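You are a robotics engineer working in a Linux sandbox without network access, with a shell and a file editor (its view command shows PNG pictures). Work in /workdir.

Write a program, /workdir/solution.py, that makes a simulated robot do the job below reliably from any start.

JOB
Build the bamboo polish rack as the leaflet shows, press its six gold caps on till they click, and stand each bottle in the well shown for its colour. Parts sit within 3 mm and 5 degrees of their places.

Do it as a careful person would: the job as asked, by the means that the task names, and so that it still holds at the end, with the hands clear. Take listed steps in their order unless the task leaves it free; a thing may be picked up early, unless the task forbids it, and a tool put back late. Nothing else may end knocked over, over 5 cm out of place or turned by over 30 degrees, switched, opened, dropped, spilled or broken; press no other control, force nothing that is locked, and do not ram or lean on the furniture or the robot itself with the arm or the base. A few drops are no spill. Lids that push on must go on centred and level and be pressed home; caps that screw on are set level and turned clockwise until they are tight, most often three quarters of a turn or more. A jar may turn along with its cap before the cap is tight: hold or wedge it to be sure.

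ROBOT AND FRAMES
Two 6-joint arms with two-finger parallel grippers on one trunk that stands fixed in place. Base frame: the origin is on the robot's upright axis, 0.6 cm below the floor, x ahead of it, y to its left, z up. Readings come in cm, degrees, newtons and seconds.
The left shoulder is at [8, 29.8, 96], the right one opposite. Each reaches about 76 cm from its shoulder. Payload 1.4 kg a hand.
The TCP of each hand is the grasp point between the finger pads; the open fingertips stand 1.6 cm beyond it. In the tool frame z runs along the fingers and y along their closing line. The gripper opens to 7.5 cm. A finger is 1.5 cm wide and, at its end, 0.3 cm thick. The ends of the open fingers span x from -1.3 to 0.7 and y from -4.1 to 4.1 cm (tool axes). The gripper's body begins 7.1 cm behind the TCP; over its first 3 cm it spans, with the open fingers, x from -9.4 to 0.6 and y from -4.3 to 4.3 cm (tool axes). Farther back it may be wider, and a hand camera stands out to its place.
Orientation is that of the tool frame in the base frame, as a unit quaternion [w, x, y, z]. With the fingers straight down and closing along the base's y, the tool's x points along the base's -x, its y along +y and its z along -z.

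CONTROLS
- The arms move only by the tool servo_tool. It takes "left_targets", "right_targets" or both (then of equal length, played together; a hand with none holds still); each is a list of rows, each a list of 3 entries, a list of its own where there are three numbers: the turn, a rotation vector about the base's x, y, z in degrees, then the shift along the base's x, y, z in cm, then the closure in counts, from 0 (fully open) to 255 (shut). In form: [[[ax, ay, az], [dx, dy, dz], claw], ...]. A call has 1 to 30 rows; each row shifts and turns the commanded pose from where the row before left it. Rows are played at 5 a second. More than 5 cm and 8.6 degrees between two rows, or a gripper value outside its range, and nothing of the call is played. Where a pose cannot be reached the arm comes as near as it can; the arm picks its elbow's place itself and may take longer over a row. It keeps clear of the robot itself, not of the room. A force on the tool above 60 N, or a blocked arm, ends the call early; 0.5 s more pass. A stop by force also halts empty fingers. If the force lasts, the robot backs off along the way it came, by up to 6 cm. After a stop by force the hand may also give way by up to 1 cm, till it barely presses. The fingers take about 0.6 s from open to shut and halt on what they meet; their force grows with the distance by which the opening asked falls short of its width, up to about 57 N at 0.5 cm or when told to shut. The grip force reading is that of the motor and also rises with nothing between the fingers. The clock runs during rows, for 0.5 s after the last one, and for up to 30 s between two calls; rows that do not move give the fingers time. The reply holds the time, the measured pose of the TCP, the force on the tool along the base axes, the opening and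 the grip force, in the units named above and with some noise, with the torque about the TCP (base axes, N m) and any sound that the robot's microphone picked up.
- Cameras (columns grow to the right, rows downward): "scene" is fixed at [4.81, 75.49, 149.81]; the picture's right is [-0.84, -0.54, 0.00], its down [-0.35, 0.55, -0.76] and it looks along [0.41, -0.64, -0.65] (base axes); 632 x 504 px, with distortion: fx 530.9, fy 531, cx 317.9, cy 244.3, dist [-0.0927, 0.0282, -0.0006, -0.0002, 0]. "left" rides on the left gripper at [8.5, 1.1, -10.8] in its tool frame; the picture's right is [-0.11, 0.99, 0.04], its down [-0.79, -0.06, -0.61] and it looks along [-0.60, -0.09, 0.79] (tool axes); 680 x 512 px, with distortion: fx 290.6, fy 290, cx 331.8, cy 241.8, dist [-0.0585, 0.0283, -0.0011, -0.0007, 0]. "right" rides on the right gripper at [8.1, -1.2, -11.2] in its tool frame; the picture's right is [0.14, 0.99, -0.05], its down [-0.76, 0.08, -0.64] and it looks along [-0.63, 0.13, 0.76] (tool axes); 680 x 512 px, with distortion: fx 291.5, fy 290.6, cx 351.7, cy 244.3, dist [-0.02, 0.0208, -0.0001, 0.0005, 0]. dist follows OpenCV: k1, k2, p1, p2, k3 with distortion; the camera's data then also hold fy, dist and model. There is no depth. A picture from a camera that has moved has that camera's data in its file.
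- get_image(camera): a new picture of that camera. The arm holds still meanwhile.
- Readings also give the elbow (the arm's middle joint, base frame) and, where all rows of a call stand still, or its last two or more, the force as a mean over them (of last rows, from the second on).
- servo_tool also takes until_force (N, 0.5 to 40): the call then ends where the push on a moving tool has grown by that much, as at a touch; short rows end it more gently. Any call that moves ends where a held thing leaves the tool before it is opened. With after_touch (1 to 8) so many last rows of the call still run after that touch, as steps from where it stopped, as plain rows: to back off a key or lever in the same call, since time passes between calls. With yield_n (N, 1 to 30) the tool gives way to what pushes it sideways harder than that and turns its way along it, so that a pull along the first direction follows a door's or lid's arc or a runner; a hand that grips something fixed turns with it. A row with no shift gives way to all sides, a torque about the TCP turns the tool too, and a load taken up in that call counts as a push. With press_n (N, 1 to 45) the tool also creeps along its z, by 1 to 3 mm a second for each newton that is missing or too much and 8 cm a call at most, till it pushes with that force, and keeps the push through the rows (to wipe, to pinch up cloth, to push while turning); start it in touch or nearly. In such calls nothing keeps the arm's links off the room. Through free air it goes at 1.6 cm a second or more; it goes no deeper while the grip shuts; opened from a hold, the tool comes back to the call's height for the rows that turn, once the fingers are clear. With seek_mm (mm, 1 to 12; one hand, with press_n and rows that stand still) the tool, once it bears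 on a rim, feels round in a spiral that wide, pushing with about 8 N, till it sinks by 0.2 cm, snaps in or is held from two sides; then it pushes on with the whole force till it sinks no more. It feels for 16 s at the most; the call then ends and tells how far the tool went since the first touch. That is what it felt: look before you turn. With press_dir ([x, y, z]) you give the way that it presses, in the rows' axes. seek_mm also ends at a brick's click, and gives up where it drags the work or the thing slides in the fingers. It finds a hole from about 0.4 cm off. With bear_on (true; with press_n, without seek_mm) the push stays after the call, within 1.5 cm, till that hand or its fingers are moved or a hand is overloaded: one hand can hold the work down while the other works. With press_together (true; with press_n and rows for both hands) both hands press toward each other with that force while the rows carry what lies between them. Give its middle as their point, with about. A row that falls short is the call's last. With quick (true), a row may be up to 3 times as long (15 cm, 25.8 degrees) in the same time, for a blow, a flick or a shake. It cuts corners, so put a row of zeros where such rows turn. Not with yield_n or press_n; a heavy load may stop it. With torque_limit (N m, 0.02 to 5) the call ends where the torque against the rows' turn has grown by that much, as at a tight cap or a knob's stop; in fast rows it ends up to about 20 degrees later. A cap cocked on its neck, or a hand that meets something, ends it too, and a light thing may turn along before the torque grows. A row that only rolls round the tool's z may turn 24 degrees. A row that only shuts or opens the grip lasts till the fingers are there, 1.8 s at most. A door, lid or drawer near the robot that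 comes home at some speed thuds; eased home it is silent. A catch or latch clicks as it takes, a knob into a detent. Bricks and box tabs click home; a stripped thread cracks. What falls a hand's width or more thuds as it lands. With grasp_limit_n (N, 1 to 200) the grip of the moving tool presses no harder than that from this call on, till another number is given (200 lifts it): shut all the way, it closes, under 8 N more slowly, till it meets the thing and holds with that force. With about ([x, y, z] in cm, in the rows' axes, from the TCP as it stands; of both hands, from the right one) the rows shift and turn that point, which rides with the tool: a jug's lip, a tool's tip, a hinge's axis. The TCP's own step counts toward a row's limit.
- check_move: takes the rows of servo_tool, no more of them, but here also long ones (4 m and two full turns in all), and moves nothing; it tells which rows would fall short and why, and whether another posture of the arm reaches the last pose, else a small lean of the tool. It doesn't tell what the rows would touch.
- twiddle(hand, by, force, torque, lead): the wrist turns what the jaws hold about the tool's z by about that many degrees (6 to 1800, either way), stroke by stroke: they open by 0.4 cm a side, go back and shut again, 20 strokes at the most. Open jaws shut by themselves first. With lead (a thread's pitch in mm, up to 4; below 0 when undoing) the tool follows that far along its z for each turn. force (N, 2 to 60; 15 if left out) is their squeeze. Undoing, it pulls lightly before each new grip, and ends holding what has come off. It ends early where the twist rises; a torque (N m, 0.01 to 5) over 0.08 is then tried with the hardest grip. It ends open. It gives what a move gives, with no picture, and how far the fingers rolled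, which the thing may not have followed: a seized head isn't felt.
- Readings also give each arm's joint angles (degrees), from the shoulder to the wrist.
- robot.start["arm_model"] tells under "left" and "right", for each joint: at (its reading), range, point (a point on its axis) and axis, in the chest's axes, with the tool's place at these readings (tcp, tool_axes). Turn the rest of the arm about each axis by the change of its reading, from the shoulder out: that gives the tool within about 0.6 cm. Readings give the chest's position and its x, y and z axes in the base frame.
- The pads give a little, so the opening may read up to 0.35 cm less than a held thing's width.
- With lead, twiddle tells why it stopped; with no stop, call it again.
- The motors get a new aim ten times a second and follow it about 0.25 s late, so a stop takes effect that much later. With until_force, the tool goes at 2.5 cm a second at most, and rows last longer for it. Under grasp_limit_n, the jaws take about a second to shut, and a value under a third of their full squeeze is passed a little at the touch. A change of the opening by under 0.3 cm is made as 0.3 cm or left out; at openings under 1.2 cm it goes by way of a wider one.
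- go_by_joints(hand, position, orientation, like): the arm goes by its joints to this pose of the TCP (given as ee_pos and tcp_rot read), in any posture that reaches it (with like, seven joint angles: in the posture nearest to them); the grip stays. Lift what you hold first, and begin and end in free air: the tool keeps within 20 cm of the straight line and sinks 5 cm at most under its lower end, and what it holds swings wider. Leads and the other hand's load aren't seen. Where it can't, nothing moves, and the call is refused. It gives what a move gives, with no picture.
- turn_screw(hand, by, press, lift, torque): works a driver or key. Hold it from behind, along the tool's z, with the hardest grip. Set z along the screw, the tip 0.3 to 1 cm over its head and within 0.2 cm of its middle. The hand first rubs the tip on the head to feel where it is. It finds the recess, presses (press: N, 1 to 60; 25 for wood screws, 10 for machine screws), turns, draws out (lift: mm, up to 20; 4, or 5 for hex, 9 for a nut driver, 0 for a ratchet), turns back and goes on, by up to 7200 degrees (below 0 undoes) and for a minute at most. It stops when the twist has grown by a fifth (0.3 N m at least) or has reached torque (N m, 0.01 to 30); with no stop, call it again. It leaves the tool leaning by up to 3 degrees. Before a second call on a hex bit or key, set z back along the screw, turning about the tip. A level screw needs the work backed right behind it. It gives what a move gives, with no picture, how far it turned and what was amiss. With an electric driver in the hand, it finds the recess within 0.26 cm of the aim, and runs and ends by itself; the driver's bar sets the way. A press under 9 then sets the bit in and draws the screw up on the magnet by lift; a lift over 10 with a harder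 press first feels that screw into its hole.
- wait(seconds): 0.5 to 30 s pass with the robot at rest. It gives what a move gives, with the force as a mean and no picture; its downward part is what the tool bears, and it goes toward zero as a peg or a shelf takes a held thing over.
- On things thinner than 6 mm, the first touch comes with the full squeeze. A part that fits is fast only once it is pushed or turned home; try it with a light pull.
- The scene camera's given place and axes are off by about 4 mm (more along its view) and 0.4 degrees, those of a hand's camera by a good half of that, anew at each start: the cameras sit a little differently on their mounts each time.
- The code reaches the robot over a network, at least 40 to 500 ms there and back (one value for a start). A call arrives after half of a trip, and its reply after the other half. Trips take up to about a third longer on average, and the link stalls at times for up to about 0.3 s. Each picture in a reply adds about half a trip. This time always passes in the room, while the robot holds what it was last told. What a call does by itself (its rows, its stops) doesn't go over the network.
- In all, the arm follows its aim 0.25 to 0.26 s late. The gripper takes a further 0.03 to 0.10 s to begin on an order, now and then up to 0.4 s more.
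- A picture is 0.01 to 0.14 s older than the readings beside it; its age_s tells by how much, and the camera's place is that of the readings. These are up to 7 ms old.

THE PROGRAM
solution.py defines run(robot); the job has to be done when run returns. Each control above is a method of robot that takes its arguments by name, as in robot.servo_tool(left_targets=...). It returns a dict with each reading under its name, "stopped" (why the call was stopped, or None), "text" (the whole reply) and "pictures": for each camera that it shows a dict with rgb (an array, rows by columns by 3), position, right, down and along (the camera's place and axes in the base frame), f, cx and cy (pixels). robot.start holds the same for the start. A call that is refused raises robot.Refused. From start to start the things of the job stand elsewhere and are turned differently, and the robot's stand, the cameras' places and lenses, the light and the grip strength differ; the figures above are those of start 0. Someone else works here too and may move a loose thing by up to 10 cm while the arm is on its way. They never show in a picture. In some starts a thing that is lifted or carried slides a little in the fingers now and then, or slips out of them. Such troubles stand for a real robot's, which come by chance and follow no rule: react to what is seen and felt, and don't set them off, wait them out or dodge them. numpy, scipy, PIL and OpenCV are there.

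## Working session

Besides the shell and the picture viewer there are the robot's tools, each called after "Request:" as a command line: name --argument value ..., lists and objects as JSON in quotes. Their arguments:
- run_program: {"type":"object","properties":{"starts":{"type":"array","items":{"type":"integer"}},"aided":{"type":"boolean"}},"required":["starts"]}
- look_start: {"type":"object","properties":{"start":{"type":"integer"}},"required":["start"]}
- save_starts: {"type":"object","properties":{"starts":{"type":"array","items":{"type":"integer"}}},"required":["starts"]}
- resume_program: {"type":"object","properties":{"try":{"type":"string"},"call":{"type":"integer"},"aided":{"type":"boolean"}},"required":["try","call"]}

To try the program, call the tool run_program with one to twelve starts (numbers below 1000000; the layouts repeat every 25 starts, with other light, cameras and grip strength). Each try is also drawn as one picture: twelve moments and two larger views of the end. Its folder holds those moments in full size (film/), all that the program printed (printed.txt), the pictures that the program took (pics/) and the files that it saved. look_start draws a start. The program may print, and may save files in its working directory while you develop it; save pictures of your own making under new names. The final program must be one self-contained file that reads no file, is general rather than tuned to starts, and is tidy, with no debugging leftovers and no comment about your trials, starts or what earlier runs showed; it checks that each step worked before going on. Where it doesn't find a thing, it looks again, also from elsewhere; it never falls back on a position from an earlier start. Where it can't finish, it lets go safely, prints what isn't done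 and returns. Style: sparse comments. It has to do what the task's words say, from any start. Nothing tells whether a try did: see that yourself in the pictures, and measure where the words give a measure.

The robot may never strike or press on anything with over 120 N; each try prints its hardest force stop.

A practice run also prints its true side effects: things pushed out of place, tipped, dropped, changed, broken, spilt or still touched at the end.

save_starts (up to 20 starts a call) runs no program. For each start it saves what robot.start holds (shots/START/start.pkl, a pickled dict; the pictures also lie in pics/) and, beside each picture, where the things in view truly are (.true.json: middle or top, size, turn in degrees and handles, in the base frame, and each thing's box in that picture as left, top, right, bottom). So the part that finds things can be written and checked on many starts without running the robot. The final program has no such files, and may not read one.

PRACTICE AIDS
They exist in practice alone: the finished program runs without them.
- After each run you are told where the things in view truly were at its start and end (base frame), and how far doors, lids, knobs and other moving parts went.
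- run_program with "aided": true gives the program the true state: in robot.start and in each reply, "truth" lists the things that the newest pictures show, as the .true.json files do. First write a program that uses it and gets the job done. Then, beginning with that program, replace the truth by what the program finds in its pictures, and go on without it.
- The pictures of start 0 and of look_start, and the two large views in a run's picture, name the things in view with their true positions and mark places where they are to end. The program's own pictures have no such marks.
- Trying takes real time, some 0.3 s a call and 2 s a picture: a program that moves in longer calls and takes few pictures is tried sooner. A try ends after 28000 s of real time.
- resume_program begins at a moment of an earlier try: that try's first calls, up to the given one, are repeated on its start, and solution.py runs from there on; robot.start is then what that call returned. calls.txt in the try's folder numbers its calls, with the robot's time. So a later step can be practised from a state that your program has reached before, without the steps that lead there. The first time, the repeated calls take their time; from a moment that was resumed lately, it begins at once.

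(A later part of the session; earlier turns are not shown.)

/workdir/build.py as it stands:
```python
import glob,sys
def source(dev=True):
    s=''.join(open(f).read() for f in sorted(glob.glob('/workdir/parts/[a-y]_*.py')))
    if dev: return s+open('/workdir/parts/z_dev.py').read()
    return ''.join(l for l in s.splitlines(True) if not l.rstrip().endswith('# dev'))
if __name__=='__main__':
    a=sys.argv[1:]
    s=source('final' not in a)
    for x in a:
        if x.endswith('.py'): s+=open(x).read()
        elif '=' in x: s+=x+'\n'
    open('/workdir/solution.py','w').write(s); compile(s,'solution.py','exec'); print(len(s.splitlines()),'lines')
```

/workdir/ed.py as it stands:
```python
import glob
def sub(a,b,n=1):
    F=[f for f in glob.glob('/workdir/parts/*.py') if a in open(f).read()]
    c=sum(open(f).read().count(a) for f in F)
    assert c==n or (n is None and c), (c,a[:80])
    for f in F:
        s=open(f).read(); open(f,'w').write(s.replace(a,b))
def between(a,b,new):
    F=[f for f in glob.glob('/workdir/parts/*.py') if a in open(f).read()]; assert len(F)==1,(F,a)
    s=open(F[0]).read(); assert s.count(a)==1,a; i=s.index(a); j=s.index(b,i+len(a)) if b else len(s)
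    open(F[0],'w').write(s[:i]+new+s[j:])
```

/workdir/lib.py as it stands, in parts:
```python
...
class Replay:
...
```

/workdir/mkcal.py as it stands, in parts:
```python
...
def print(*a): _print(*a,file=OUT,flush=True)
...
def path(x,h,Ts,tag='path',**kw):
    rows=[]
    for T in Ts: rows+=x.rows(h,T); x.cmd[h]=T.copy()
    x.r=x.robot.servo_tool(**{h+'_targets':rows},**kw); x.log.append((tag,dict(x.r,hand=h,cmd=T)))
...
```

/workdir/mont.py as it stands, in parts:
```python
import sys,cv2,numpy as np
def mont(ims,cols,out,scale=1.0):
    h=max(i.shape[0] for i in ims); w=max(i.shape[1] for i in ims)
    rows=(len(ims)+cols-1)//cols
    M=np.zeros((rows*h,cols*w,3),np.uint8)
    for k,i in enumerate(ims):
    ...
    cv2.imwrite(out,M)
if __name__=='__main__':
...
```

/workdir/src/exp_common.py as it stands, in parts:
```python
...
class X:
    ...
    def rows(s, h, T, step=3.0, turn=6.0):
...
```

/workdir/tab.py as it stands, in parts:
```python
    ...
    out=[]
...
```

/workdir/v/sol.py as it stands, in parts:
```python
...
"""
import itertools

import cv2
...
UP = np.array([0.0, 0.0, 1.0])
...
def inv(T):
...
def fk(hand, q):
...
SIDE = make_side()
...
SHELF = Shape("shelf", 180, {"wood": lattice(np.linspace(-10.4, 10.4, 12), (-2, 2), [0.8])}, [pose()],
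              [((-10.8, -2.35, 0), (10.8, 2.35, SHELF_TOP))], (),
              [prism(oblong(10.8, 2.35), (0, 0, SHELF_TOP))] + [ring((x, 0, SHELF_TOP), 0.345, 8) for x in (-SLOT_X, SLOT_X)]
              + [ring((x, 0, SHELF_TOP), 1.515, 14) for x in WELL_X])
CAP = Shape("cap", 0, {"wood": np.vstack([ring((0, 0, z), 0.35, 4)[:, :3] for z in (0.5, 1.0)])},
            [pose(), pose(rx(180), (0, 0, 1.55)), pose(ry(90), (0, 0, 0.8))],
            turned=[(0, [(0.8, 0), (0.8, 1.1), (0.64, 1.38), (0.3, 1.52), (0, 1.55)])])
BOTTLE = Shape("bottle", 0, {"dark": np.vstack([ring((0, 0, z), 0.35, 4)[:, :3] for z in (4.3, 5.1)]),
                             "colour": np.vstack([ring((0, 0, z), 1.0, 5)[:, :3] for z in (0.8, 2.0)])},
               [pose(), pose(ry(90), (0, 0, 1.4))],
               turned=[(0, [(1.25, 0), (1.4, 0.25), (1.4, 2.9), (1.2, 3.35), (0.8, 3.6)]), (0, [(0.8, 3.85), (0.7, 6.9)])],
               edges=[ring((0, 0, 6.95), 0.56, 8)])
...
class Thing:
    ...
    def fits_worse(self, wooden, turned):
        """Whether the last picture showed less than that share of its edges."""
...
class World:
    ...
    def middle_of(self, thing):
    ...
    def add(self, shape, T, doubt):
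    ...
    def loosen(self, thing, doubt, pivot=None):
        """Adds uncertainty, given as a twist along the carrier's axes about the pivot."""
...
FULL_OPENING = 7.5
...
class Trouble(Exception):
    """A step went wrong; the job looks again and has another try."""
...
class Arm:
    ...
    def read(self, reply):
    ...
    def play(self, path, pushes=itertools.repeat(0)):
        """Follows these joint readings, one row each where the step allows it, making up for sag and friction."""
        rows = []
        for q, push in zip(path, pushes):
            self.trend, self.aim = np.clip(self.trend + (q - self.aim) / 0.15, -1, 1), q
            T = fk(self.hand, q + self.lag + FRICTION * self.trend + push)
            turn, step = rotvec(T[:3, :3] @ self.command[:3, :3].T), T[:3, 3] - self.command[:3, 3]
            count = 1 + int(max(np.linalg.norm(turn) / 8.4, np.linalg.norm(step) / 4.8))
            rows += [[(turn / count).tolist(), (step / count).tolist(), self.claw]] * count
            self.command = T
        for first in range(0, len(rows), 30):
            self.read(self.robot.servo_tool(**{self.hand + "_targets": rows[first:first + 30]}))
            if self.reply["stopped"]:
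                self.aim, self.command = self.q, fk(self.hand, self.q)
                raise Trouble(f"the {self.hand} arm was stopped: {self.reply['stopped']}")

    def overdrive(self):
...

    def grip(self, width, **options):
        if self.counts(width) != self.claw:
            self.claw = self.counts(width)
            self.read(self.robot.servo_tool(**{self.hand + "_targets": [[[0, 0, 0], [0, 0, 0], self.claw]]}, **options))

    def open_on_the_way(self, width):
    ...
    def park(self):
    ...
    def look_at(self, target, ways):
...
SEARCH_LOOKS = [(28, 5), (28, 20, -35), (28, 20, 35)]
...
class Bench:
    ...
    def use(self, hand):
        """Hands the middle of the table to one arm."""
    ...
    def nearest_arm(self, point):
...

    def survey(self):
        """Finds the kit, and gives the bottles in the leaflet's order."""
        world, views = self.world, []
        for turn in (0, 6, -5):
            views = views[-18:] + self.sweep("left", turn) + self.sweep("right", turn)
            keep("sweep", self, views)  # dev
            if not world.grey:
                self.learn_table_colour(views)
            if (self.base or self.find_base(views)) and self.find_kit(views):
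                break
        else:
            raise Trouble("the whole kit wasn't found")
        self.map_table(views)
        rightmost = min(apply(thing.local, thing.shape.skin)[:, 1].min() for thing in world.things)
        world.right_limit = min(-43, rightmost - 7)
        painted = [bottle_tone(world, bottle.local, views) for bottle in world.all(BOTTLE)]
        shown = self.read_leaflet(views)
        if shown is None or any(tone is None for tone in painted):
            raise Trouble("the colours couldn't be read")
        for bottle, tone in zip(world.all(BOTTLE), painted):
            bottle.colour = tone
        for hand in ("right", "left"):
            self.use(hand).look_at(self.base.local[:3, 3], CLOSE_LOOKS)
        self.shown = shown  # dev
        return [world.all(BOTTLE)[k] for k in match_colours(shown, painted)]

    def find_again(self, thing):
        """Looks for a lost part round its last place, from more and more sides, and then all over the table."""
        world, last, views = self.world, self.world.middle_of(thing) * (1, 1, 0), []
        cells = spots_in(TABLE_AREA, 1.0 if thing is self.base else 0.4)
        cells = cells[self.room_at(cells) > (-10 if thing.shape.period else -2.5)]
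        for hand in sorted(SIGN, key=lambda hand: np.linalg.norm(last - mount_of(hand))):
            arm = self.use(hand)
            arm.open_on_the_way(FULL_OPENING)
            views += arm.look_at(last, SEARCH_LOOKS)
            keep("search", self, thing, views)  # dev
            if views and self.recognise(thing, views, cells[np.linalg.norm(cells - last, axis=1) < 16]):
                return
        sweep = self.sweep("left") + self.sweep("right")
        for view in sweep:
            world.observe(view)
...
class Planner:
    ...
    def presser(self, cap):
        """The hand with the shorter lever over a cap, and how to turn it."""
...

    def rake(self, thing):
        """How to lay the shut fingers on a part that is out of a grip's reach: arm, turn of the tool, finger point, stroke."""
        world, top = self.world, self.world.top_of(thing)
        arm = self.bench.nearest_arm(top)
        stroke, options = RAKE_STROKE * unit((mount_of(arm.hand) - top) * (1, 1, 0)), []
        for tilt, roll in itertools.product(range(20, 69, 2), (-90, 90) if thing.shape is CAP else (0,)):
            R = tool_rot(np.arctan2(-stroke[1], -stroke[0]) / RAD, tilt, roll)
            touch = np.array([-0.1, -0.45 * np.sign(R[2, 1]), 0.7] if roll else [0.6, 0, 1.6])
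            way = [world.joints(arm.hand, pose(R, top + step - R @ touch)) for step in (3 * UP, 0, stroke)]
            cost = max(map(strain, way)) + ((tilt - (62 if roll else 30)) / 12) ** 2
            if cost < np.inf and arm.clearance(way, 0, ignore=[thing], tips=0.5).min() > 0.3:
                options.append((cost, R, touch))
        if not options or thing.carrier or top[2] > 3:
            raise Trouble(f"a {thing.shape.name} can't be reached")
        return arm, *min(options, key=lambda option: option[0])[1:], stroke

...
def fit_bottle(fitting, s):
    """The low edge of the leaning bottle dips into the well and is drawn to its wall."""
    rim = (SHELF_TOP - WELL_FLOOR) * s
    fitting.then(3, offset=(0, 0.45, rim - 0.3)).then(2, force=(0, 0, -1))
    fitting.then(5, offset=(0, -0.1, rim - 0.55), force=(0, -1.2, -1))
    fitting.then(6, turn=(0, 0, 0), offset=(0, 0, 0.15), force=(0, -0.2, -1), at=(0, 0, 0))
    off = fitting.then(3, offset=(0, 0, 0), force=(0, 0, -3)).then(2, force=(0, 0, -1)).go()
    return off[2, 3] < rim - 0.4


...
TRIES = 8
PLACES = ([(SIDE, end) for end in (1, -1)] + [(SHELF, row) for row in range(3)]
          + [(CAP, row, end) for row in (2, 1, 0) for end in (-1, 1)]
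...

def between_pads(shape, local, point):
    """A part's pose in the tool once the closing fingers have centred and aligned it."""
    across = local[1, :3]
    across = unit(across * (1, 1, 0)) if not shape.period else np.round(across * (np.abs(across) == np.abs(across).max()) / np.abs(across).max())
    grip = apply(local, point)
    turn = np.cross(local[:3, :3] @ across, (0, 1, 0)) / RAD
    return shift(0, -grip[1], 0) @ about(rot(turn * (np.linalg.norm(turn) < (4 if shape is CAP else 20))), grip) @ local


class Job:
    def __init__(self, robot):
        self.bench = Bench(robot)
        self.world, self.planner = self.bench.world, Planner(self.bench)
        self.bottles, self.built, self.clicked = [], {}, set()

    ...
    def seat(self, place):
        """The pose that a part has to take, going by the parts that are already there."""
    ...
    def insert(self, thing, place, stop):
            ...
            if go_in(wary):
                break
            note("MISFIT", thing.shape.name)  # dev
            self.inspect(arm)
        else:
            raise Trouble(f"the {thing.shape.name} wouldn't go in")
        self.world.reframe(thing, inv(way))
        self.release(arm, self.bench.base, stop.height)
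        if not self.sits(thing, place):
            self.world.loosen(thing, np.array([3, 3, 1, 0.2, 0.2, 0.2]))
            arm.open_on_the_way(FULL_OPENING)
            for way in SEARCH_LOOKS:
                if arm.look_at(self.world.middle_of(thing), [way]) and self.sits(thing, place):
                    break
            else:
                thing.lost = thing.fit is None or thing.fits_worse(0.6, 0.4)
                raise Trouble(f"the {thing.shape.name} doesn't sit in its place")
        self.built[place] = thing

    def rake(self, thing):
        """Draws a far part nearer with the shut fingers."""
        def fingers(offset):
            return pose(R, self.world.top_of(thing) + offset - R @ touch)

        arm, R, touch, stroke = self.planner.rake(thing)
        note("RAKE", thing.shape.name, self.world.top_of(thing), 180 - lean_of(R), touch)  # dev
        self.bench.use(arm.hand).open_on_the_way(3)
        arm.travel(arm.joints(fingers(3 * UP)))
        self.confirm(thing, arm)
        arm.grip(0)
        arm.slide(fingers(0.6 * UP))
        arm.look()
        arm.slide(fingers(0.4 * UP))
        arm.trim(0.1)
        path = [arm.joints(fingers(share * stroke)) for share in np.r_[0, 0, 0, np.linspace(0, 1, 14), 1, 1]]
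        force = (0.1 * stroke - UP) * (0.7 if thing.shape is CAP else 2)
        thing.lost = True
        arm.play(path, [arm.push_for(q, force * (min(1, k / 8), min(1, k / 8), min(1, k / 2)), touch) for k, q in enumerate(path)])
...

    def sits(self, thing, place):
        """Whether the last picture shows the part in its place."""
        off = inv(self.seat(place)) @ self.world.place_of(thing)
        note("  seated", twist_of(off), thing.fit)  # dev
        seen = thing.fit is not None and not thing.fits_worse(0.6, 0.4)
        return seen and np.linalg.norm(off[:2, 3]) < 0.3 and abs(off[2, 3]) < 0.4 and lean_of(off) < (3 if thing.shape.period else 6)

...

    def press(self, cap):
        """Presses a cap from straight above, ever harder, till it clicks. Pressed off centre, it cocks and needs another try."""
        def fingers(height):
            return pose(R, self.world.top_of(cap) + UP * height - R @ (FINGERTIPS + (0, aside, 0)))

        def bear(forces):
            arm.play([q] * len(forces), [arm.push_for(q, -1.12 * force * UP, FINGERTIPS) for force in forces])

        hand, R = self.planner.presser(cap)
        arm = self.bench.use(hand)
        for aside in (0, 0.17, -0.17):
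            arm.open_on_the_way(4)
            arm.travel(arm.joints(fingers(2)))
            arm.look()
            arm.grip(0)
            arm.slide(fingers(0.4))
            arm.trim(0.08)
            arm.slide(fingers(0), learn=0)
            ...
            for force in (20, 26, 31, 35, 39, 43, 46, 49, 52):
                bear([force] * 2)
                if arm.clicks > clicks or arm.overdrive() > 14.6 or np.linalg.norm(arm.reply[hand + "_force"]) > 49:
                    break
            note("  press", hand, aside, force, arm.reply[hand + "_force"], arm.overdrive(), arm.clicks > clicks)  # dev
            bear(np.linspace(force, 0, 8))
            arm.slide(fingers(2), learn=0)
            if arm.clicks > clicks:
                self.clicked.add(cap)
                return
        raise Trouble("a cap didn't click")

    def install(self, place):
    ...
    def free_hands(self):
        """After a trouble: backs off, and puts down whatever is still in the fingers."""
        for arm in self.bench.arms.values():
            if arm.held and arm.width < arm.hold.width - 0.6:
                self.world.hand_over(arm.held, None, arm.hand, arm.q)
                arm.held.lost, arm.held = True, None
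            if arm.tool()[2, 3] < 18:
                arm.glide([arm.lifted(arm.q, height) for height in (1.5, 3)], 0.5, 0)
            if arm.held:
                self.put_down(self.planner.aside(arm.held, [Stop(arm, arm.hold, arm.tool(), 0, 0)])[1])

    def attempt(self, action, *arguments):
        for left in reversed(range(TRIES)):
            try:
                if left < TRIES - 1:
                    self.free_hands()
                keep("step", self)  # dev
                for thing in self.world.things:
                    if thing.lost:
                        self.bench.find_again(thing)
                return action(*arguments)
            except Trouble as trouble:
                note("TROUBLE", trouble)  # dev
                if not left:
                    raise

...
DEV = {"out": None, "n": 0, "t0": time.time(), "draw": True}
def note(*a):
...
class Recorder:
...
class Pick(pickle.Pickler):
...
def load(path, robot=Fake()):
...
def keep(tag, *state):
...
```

View /workdir/runs/046_start43/film.png

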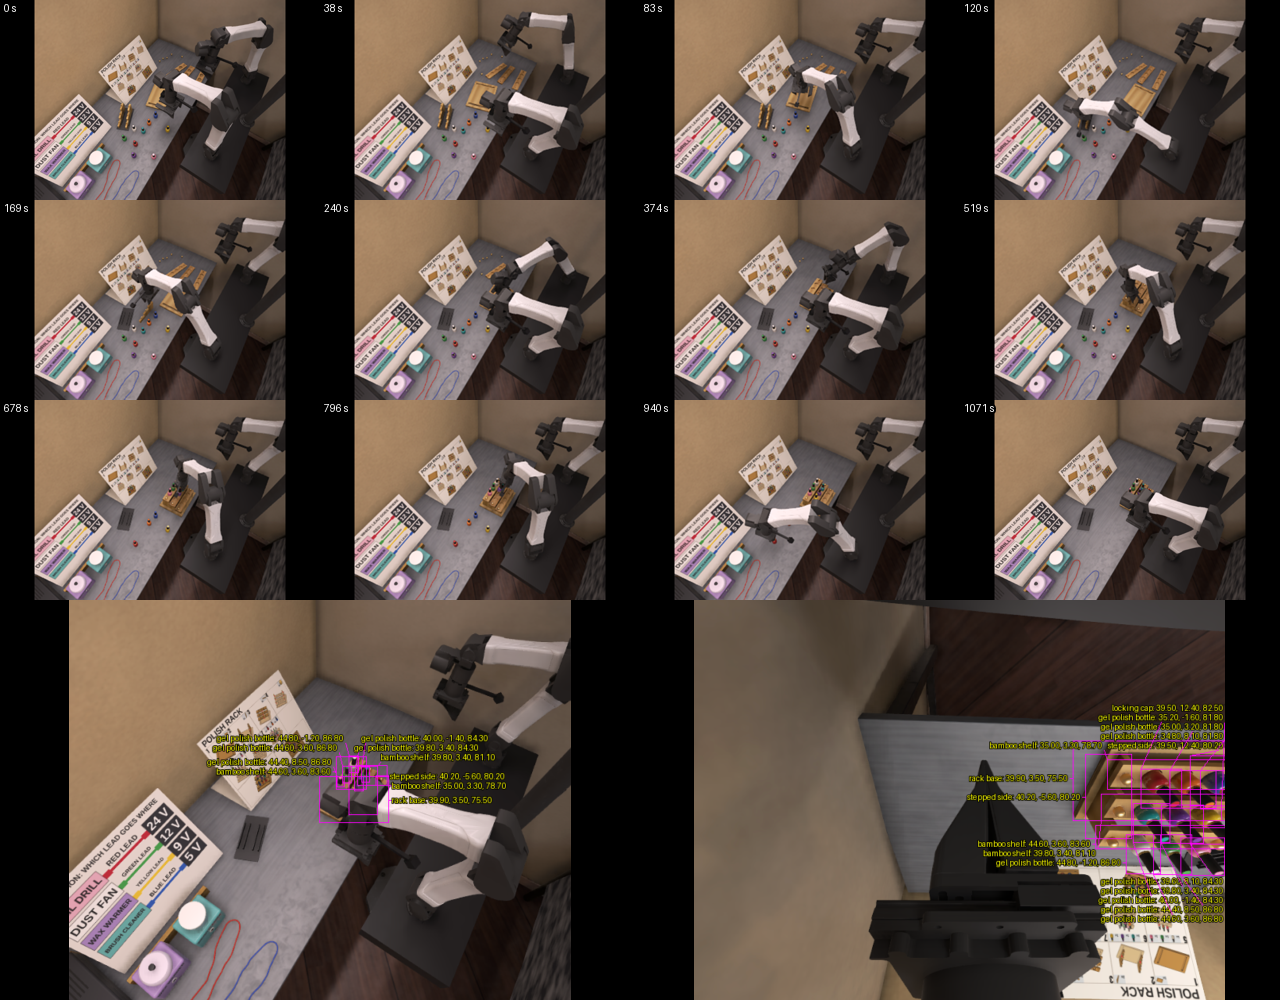

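```bash
cd /workdir && cat > e1.py <<'E'
from ed import *
sub("[(1.25, 0), (1.4, 0.25), (1.4, 2.9), (1.2, 3.35), (0.8, 3.6)]", "[(1.28, 0), (1.43, 0.25), (1.43, 2.9), (1.22, 3.35), (0.8, 3.6)]")
sub("return off[2, 3] < rim - 0.4", "return off[2, 3] < rim - 0.22")
between("PLACES = (", "\n\ndef between_pads", '''FRAME = [(SIDE, end) for end in (1, -1)] + [(SHELF, row) for row in range(3)]
PEGS = [(CAP, row, end) for row in (2, 1, 0) for end in (-1, 1)]
WELLS = [(BOTTLE, row, column) for row in (2, 1, 0) for column in (2, 1, 0)]
''')
sub("self.bottles, self.built, self.clicked = [], {}, set()", "self.bottles, self.built, self.done, self.silent = [], {}, set(), []")
between('''        if not self.sits(thing, place):
            self.world.loosen''', "    def rake(self, thing):\n        \"\"\"Draws", '''        self.built[place] = thing
        if not self.sits(place):
            self.world.loosen(thing, np.array([3, 3, 1, 0.2, 0.2, 0.2]))
            self.verify([place], arm)

    def verify(self, places, arm):
        """Looks from more and more sides till each of these parts has been seen in its place."""
        target = np.mean([self.world.middle_of(self.built[place]) for place in places], 0)
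        arm.open_on_the_way(FULL_OPENING)
        try:
            for way in SEARCH_LOOKS:
                if places and arm.look_at(target, [way]):
                    places = [place for place in places if not self.sits(place)]
        finally:
            for thing in map(self.built.pop, places):
                thing.lost = thing.fit is None or thing.fits_worse(0.6, 0.4)
        if places:
            raise Trouble(f"a {places[0][0].name} doesn't sit in its place")

''')
between("    def sits(self, thing, place):", "        off = inv(self.seat(place)) @ self.world.place_of", '''    def sits(self, place):
        """Whether the last picture shows the part in its place."""
        thing = self.built[place]
''')
sub("np.linalg.norm(off[:2, 3]) < 0.3 and abs(off[2, 3]) < 0.4 and", "np.linalg.norm(off[:2, 3]) < 0.35 and abs(off[2, 3]) < 0.5 and")
sub("    def press(self, cap):", "    def press(self, place):")
sub('''        hand, R = self.planner.presser(cap)
''', '''        cap = self.built[place]
        hand, R = self.planner.presser(cap)
''')
sub('''                self.clicked.add(cap)
                return
        raise Trouble("a cap didn't click")
''', '''                self.silent = [other for other in self.silent if other != place]
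                return
        self.verify([place], arm)
        self.silent.append(place)
        if self.silent.count(place) < 3:
            raise Trouble("a cap didn't click")
''')
between("    def attempt(self, action, *arguments):", None, '''    def survey(self):
        self.bottles = self.bench.survey()

    def check_bottles(self):
        self.verify(WELLS, self.bench.use(self.bench.nearest_arm(self.bench.base.local[:3, 3]).hand))

    def withdraw(self):
        for arm in self.bench.arms.values():
            arm.park()

    def pending(self):
        """The steps that are still to do, in the leaflet's order."""
        steps = [(self.survey,), (self.fetch_base,)]
        steps += [(self.install, place) for place in FRAME + PEGS]
        steps += [(self.press, (CAP, row, end)) for end in (1, -1) for row in range(3)]
        steps += [(self.install, place) for place in WELLS] + [(self.check_bottles,), (self.withdraw,)]
        return [step for step in steps if not (step[-1] in self.built if step[0] == self.install else step in self.done)]

    def build(self):
        troubles, troubled = collections.Counter(), False
        while self.pending():
            action, *arguments = step = self.pending()[0]
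            if DEV.get("stop") == len(self.built) and self.bottles: return  # dev
            try:
                if troubled:
                    self.free_hands()
                keep("step", self)  # dev
                for thing in self.world.things * bool(self.bottles):
                    if thing.lost:
                        self.bench.find_again(thing)
                action(*arguments)
                self.done.add(step)
                troubled = False
            except Trouble as trouble:
                note("TROUBLE", trouble)  # dev
                print(f"Trying again: {trouble}.")
                troubles[step] += 1
                troubled = True
                if troubles[step] == TRIES:
                    raise

    def let_go(self):
        """Leaves the table safely, as far as that can be done."""
        for action in (self.free_hands, self.free_hands, self.withdraw):
            with contextlib.suppress(Trouble):
                action()

    def report(self):
        for action, *places in self.pending():
            print("Not done:", action.__name__.replace("_", " "), *[f"{shape.name} {index}" for shape, *index in places])
        for _, *index in set(self.silent):
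            print(f"Not confirmed: no click was heard from cap {index}")


def run(robot):
    job = Job(robot)
    try:
        job.build()
    except Trouble as trouble:
        print(f"Giving up: {trouble}.")
        job.let_go()
    job.report()
''')
sub("import itertools\n", "import collections\nimport contextlib\nimport itertools\n")
sub('''            self.read(self.robot.servo_tool(**{self.hand + "_targets": rows[first:first + 30]}))
            if self.reply["stopped"]:
                self.aim, self.command = self.q, fk(self.hand, self.q)
                raise Trouble(f"the {self.hand} arm was stopped: {self.reply['stopped']}")
''', '''            self.send(rows[first:first + 30])

    def send(self, rows):
        try:
            self.read(self.robot.servo_tool(**{self.hand + "_targets": rows}))
            stopped = self.reply["stopped"]
        except self.robot.Refused as refusal:
            stopped = f"refused ({refusal})"
        if stopped:
            self.aim, self.command = self.q, fk(self.hand, self.q)
            raise Trouble(f"the {self.hand} arm was stopped: {stopped}")
''')
sub('''    def grip(self, width, **options):''', '''    def grip(self, width):''')
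sub('''self.read(self.robot.servo_tool(**{self.hand + "_targets": [[[0, 0, 0], [0, 0, 0], self.claw]]}, **options))''', '''self.pause()

    def pause(self):
        self.send([[[0, 0, 0], [0, 0, 0], self.claw]])''')
sub('''            if arm.held and arm.width < arm.hold.width - 0.6:
''', '''            if arm.held:
                arm.pause()
            if arm.held and arm.width < arm.hold.width - 0.6:
''')
E
python3 e1.py && cat > x_job.py <<'E'
STATE = None; STOP = None
def run(robot):
    DEV['stop'] = STOP
    try:
        if STATE:
            robot = Recorder(robot, int(os.path.basename(STATE).split('_')[0])); job = load('/workdir/runs/' + STATE, robot)[0]
            job.planner.kept_free = []
        else:
            robot = Recorder(robot); job = Job(robot)
        DEV['job'] = job
        job.build()
    except Trouble: note(traceback.format_exc()); print('GAVE UP'); job.let_go()
    except Exception: note(traceback.format_exc()); print('CRASH')
    job.report()
    keep('end', job)
    note('time', time.time() - DEV['t0'], time.process_time())
E
python3 build.py x_job.py && grep -h "stopped\|left the tool" runs/04[3-6]*/out.txt | cut -c1-220 | head; cat > t42.py <<'E'
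from lib import *
import io
r=Replay('runs/046_start6'); j=Job(r); j.done.add((j.survey,))
f=io.BytesIO(); Pick(f).dump((j,)); open('v/x.pkl','wb').write(f.getvalue()); k=load('v/x.pkl')[0]; print(len(k.pending()), len(j.pending())); k.report()
E
python3 t42.py | head -5
```

```text
2322 lines
[171] TEXT ['stopped in row 5 (right hand): the held thing left the tool; the commanded pose is now the measured one']
[171] TROUBLE the right arm was stopped: stopped in row 5 (right hand): the held thing left the tool; the commanded pose is now the measured one
29 29
Not done: fetch base
Not done: install side [1]
Not done: install side [-1]
Not done: install shelf [0]
```

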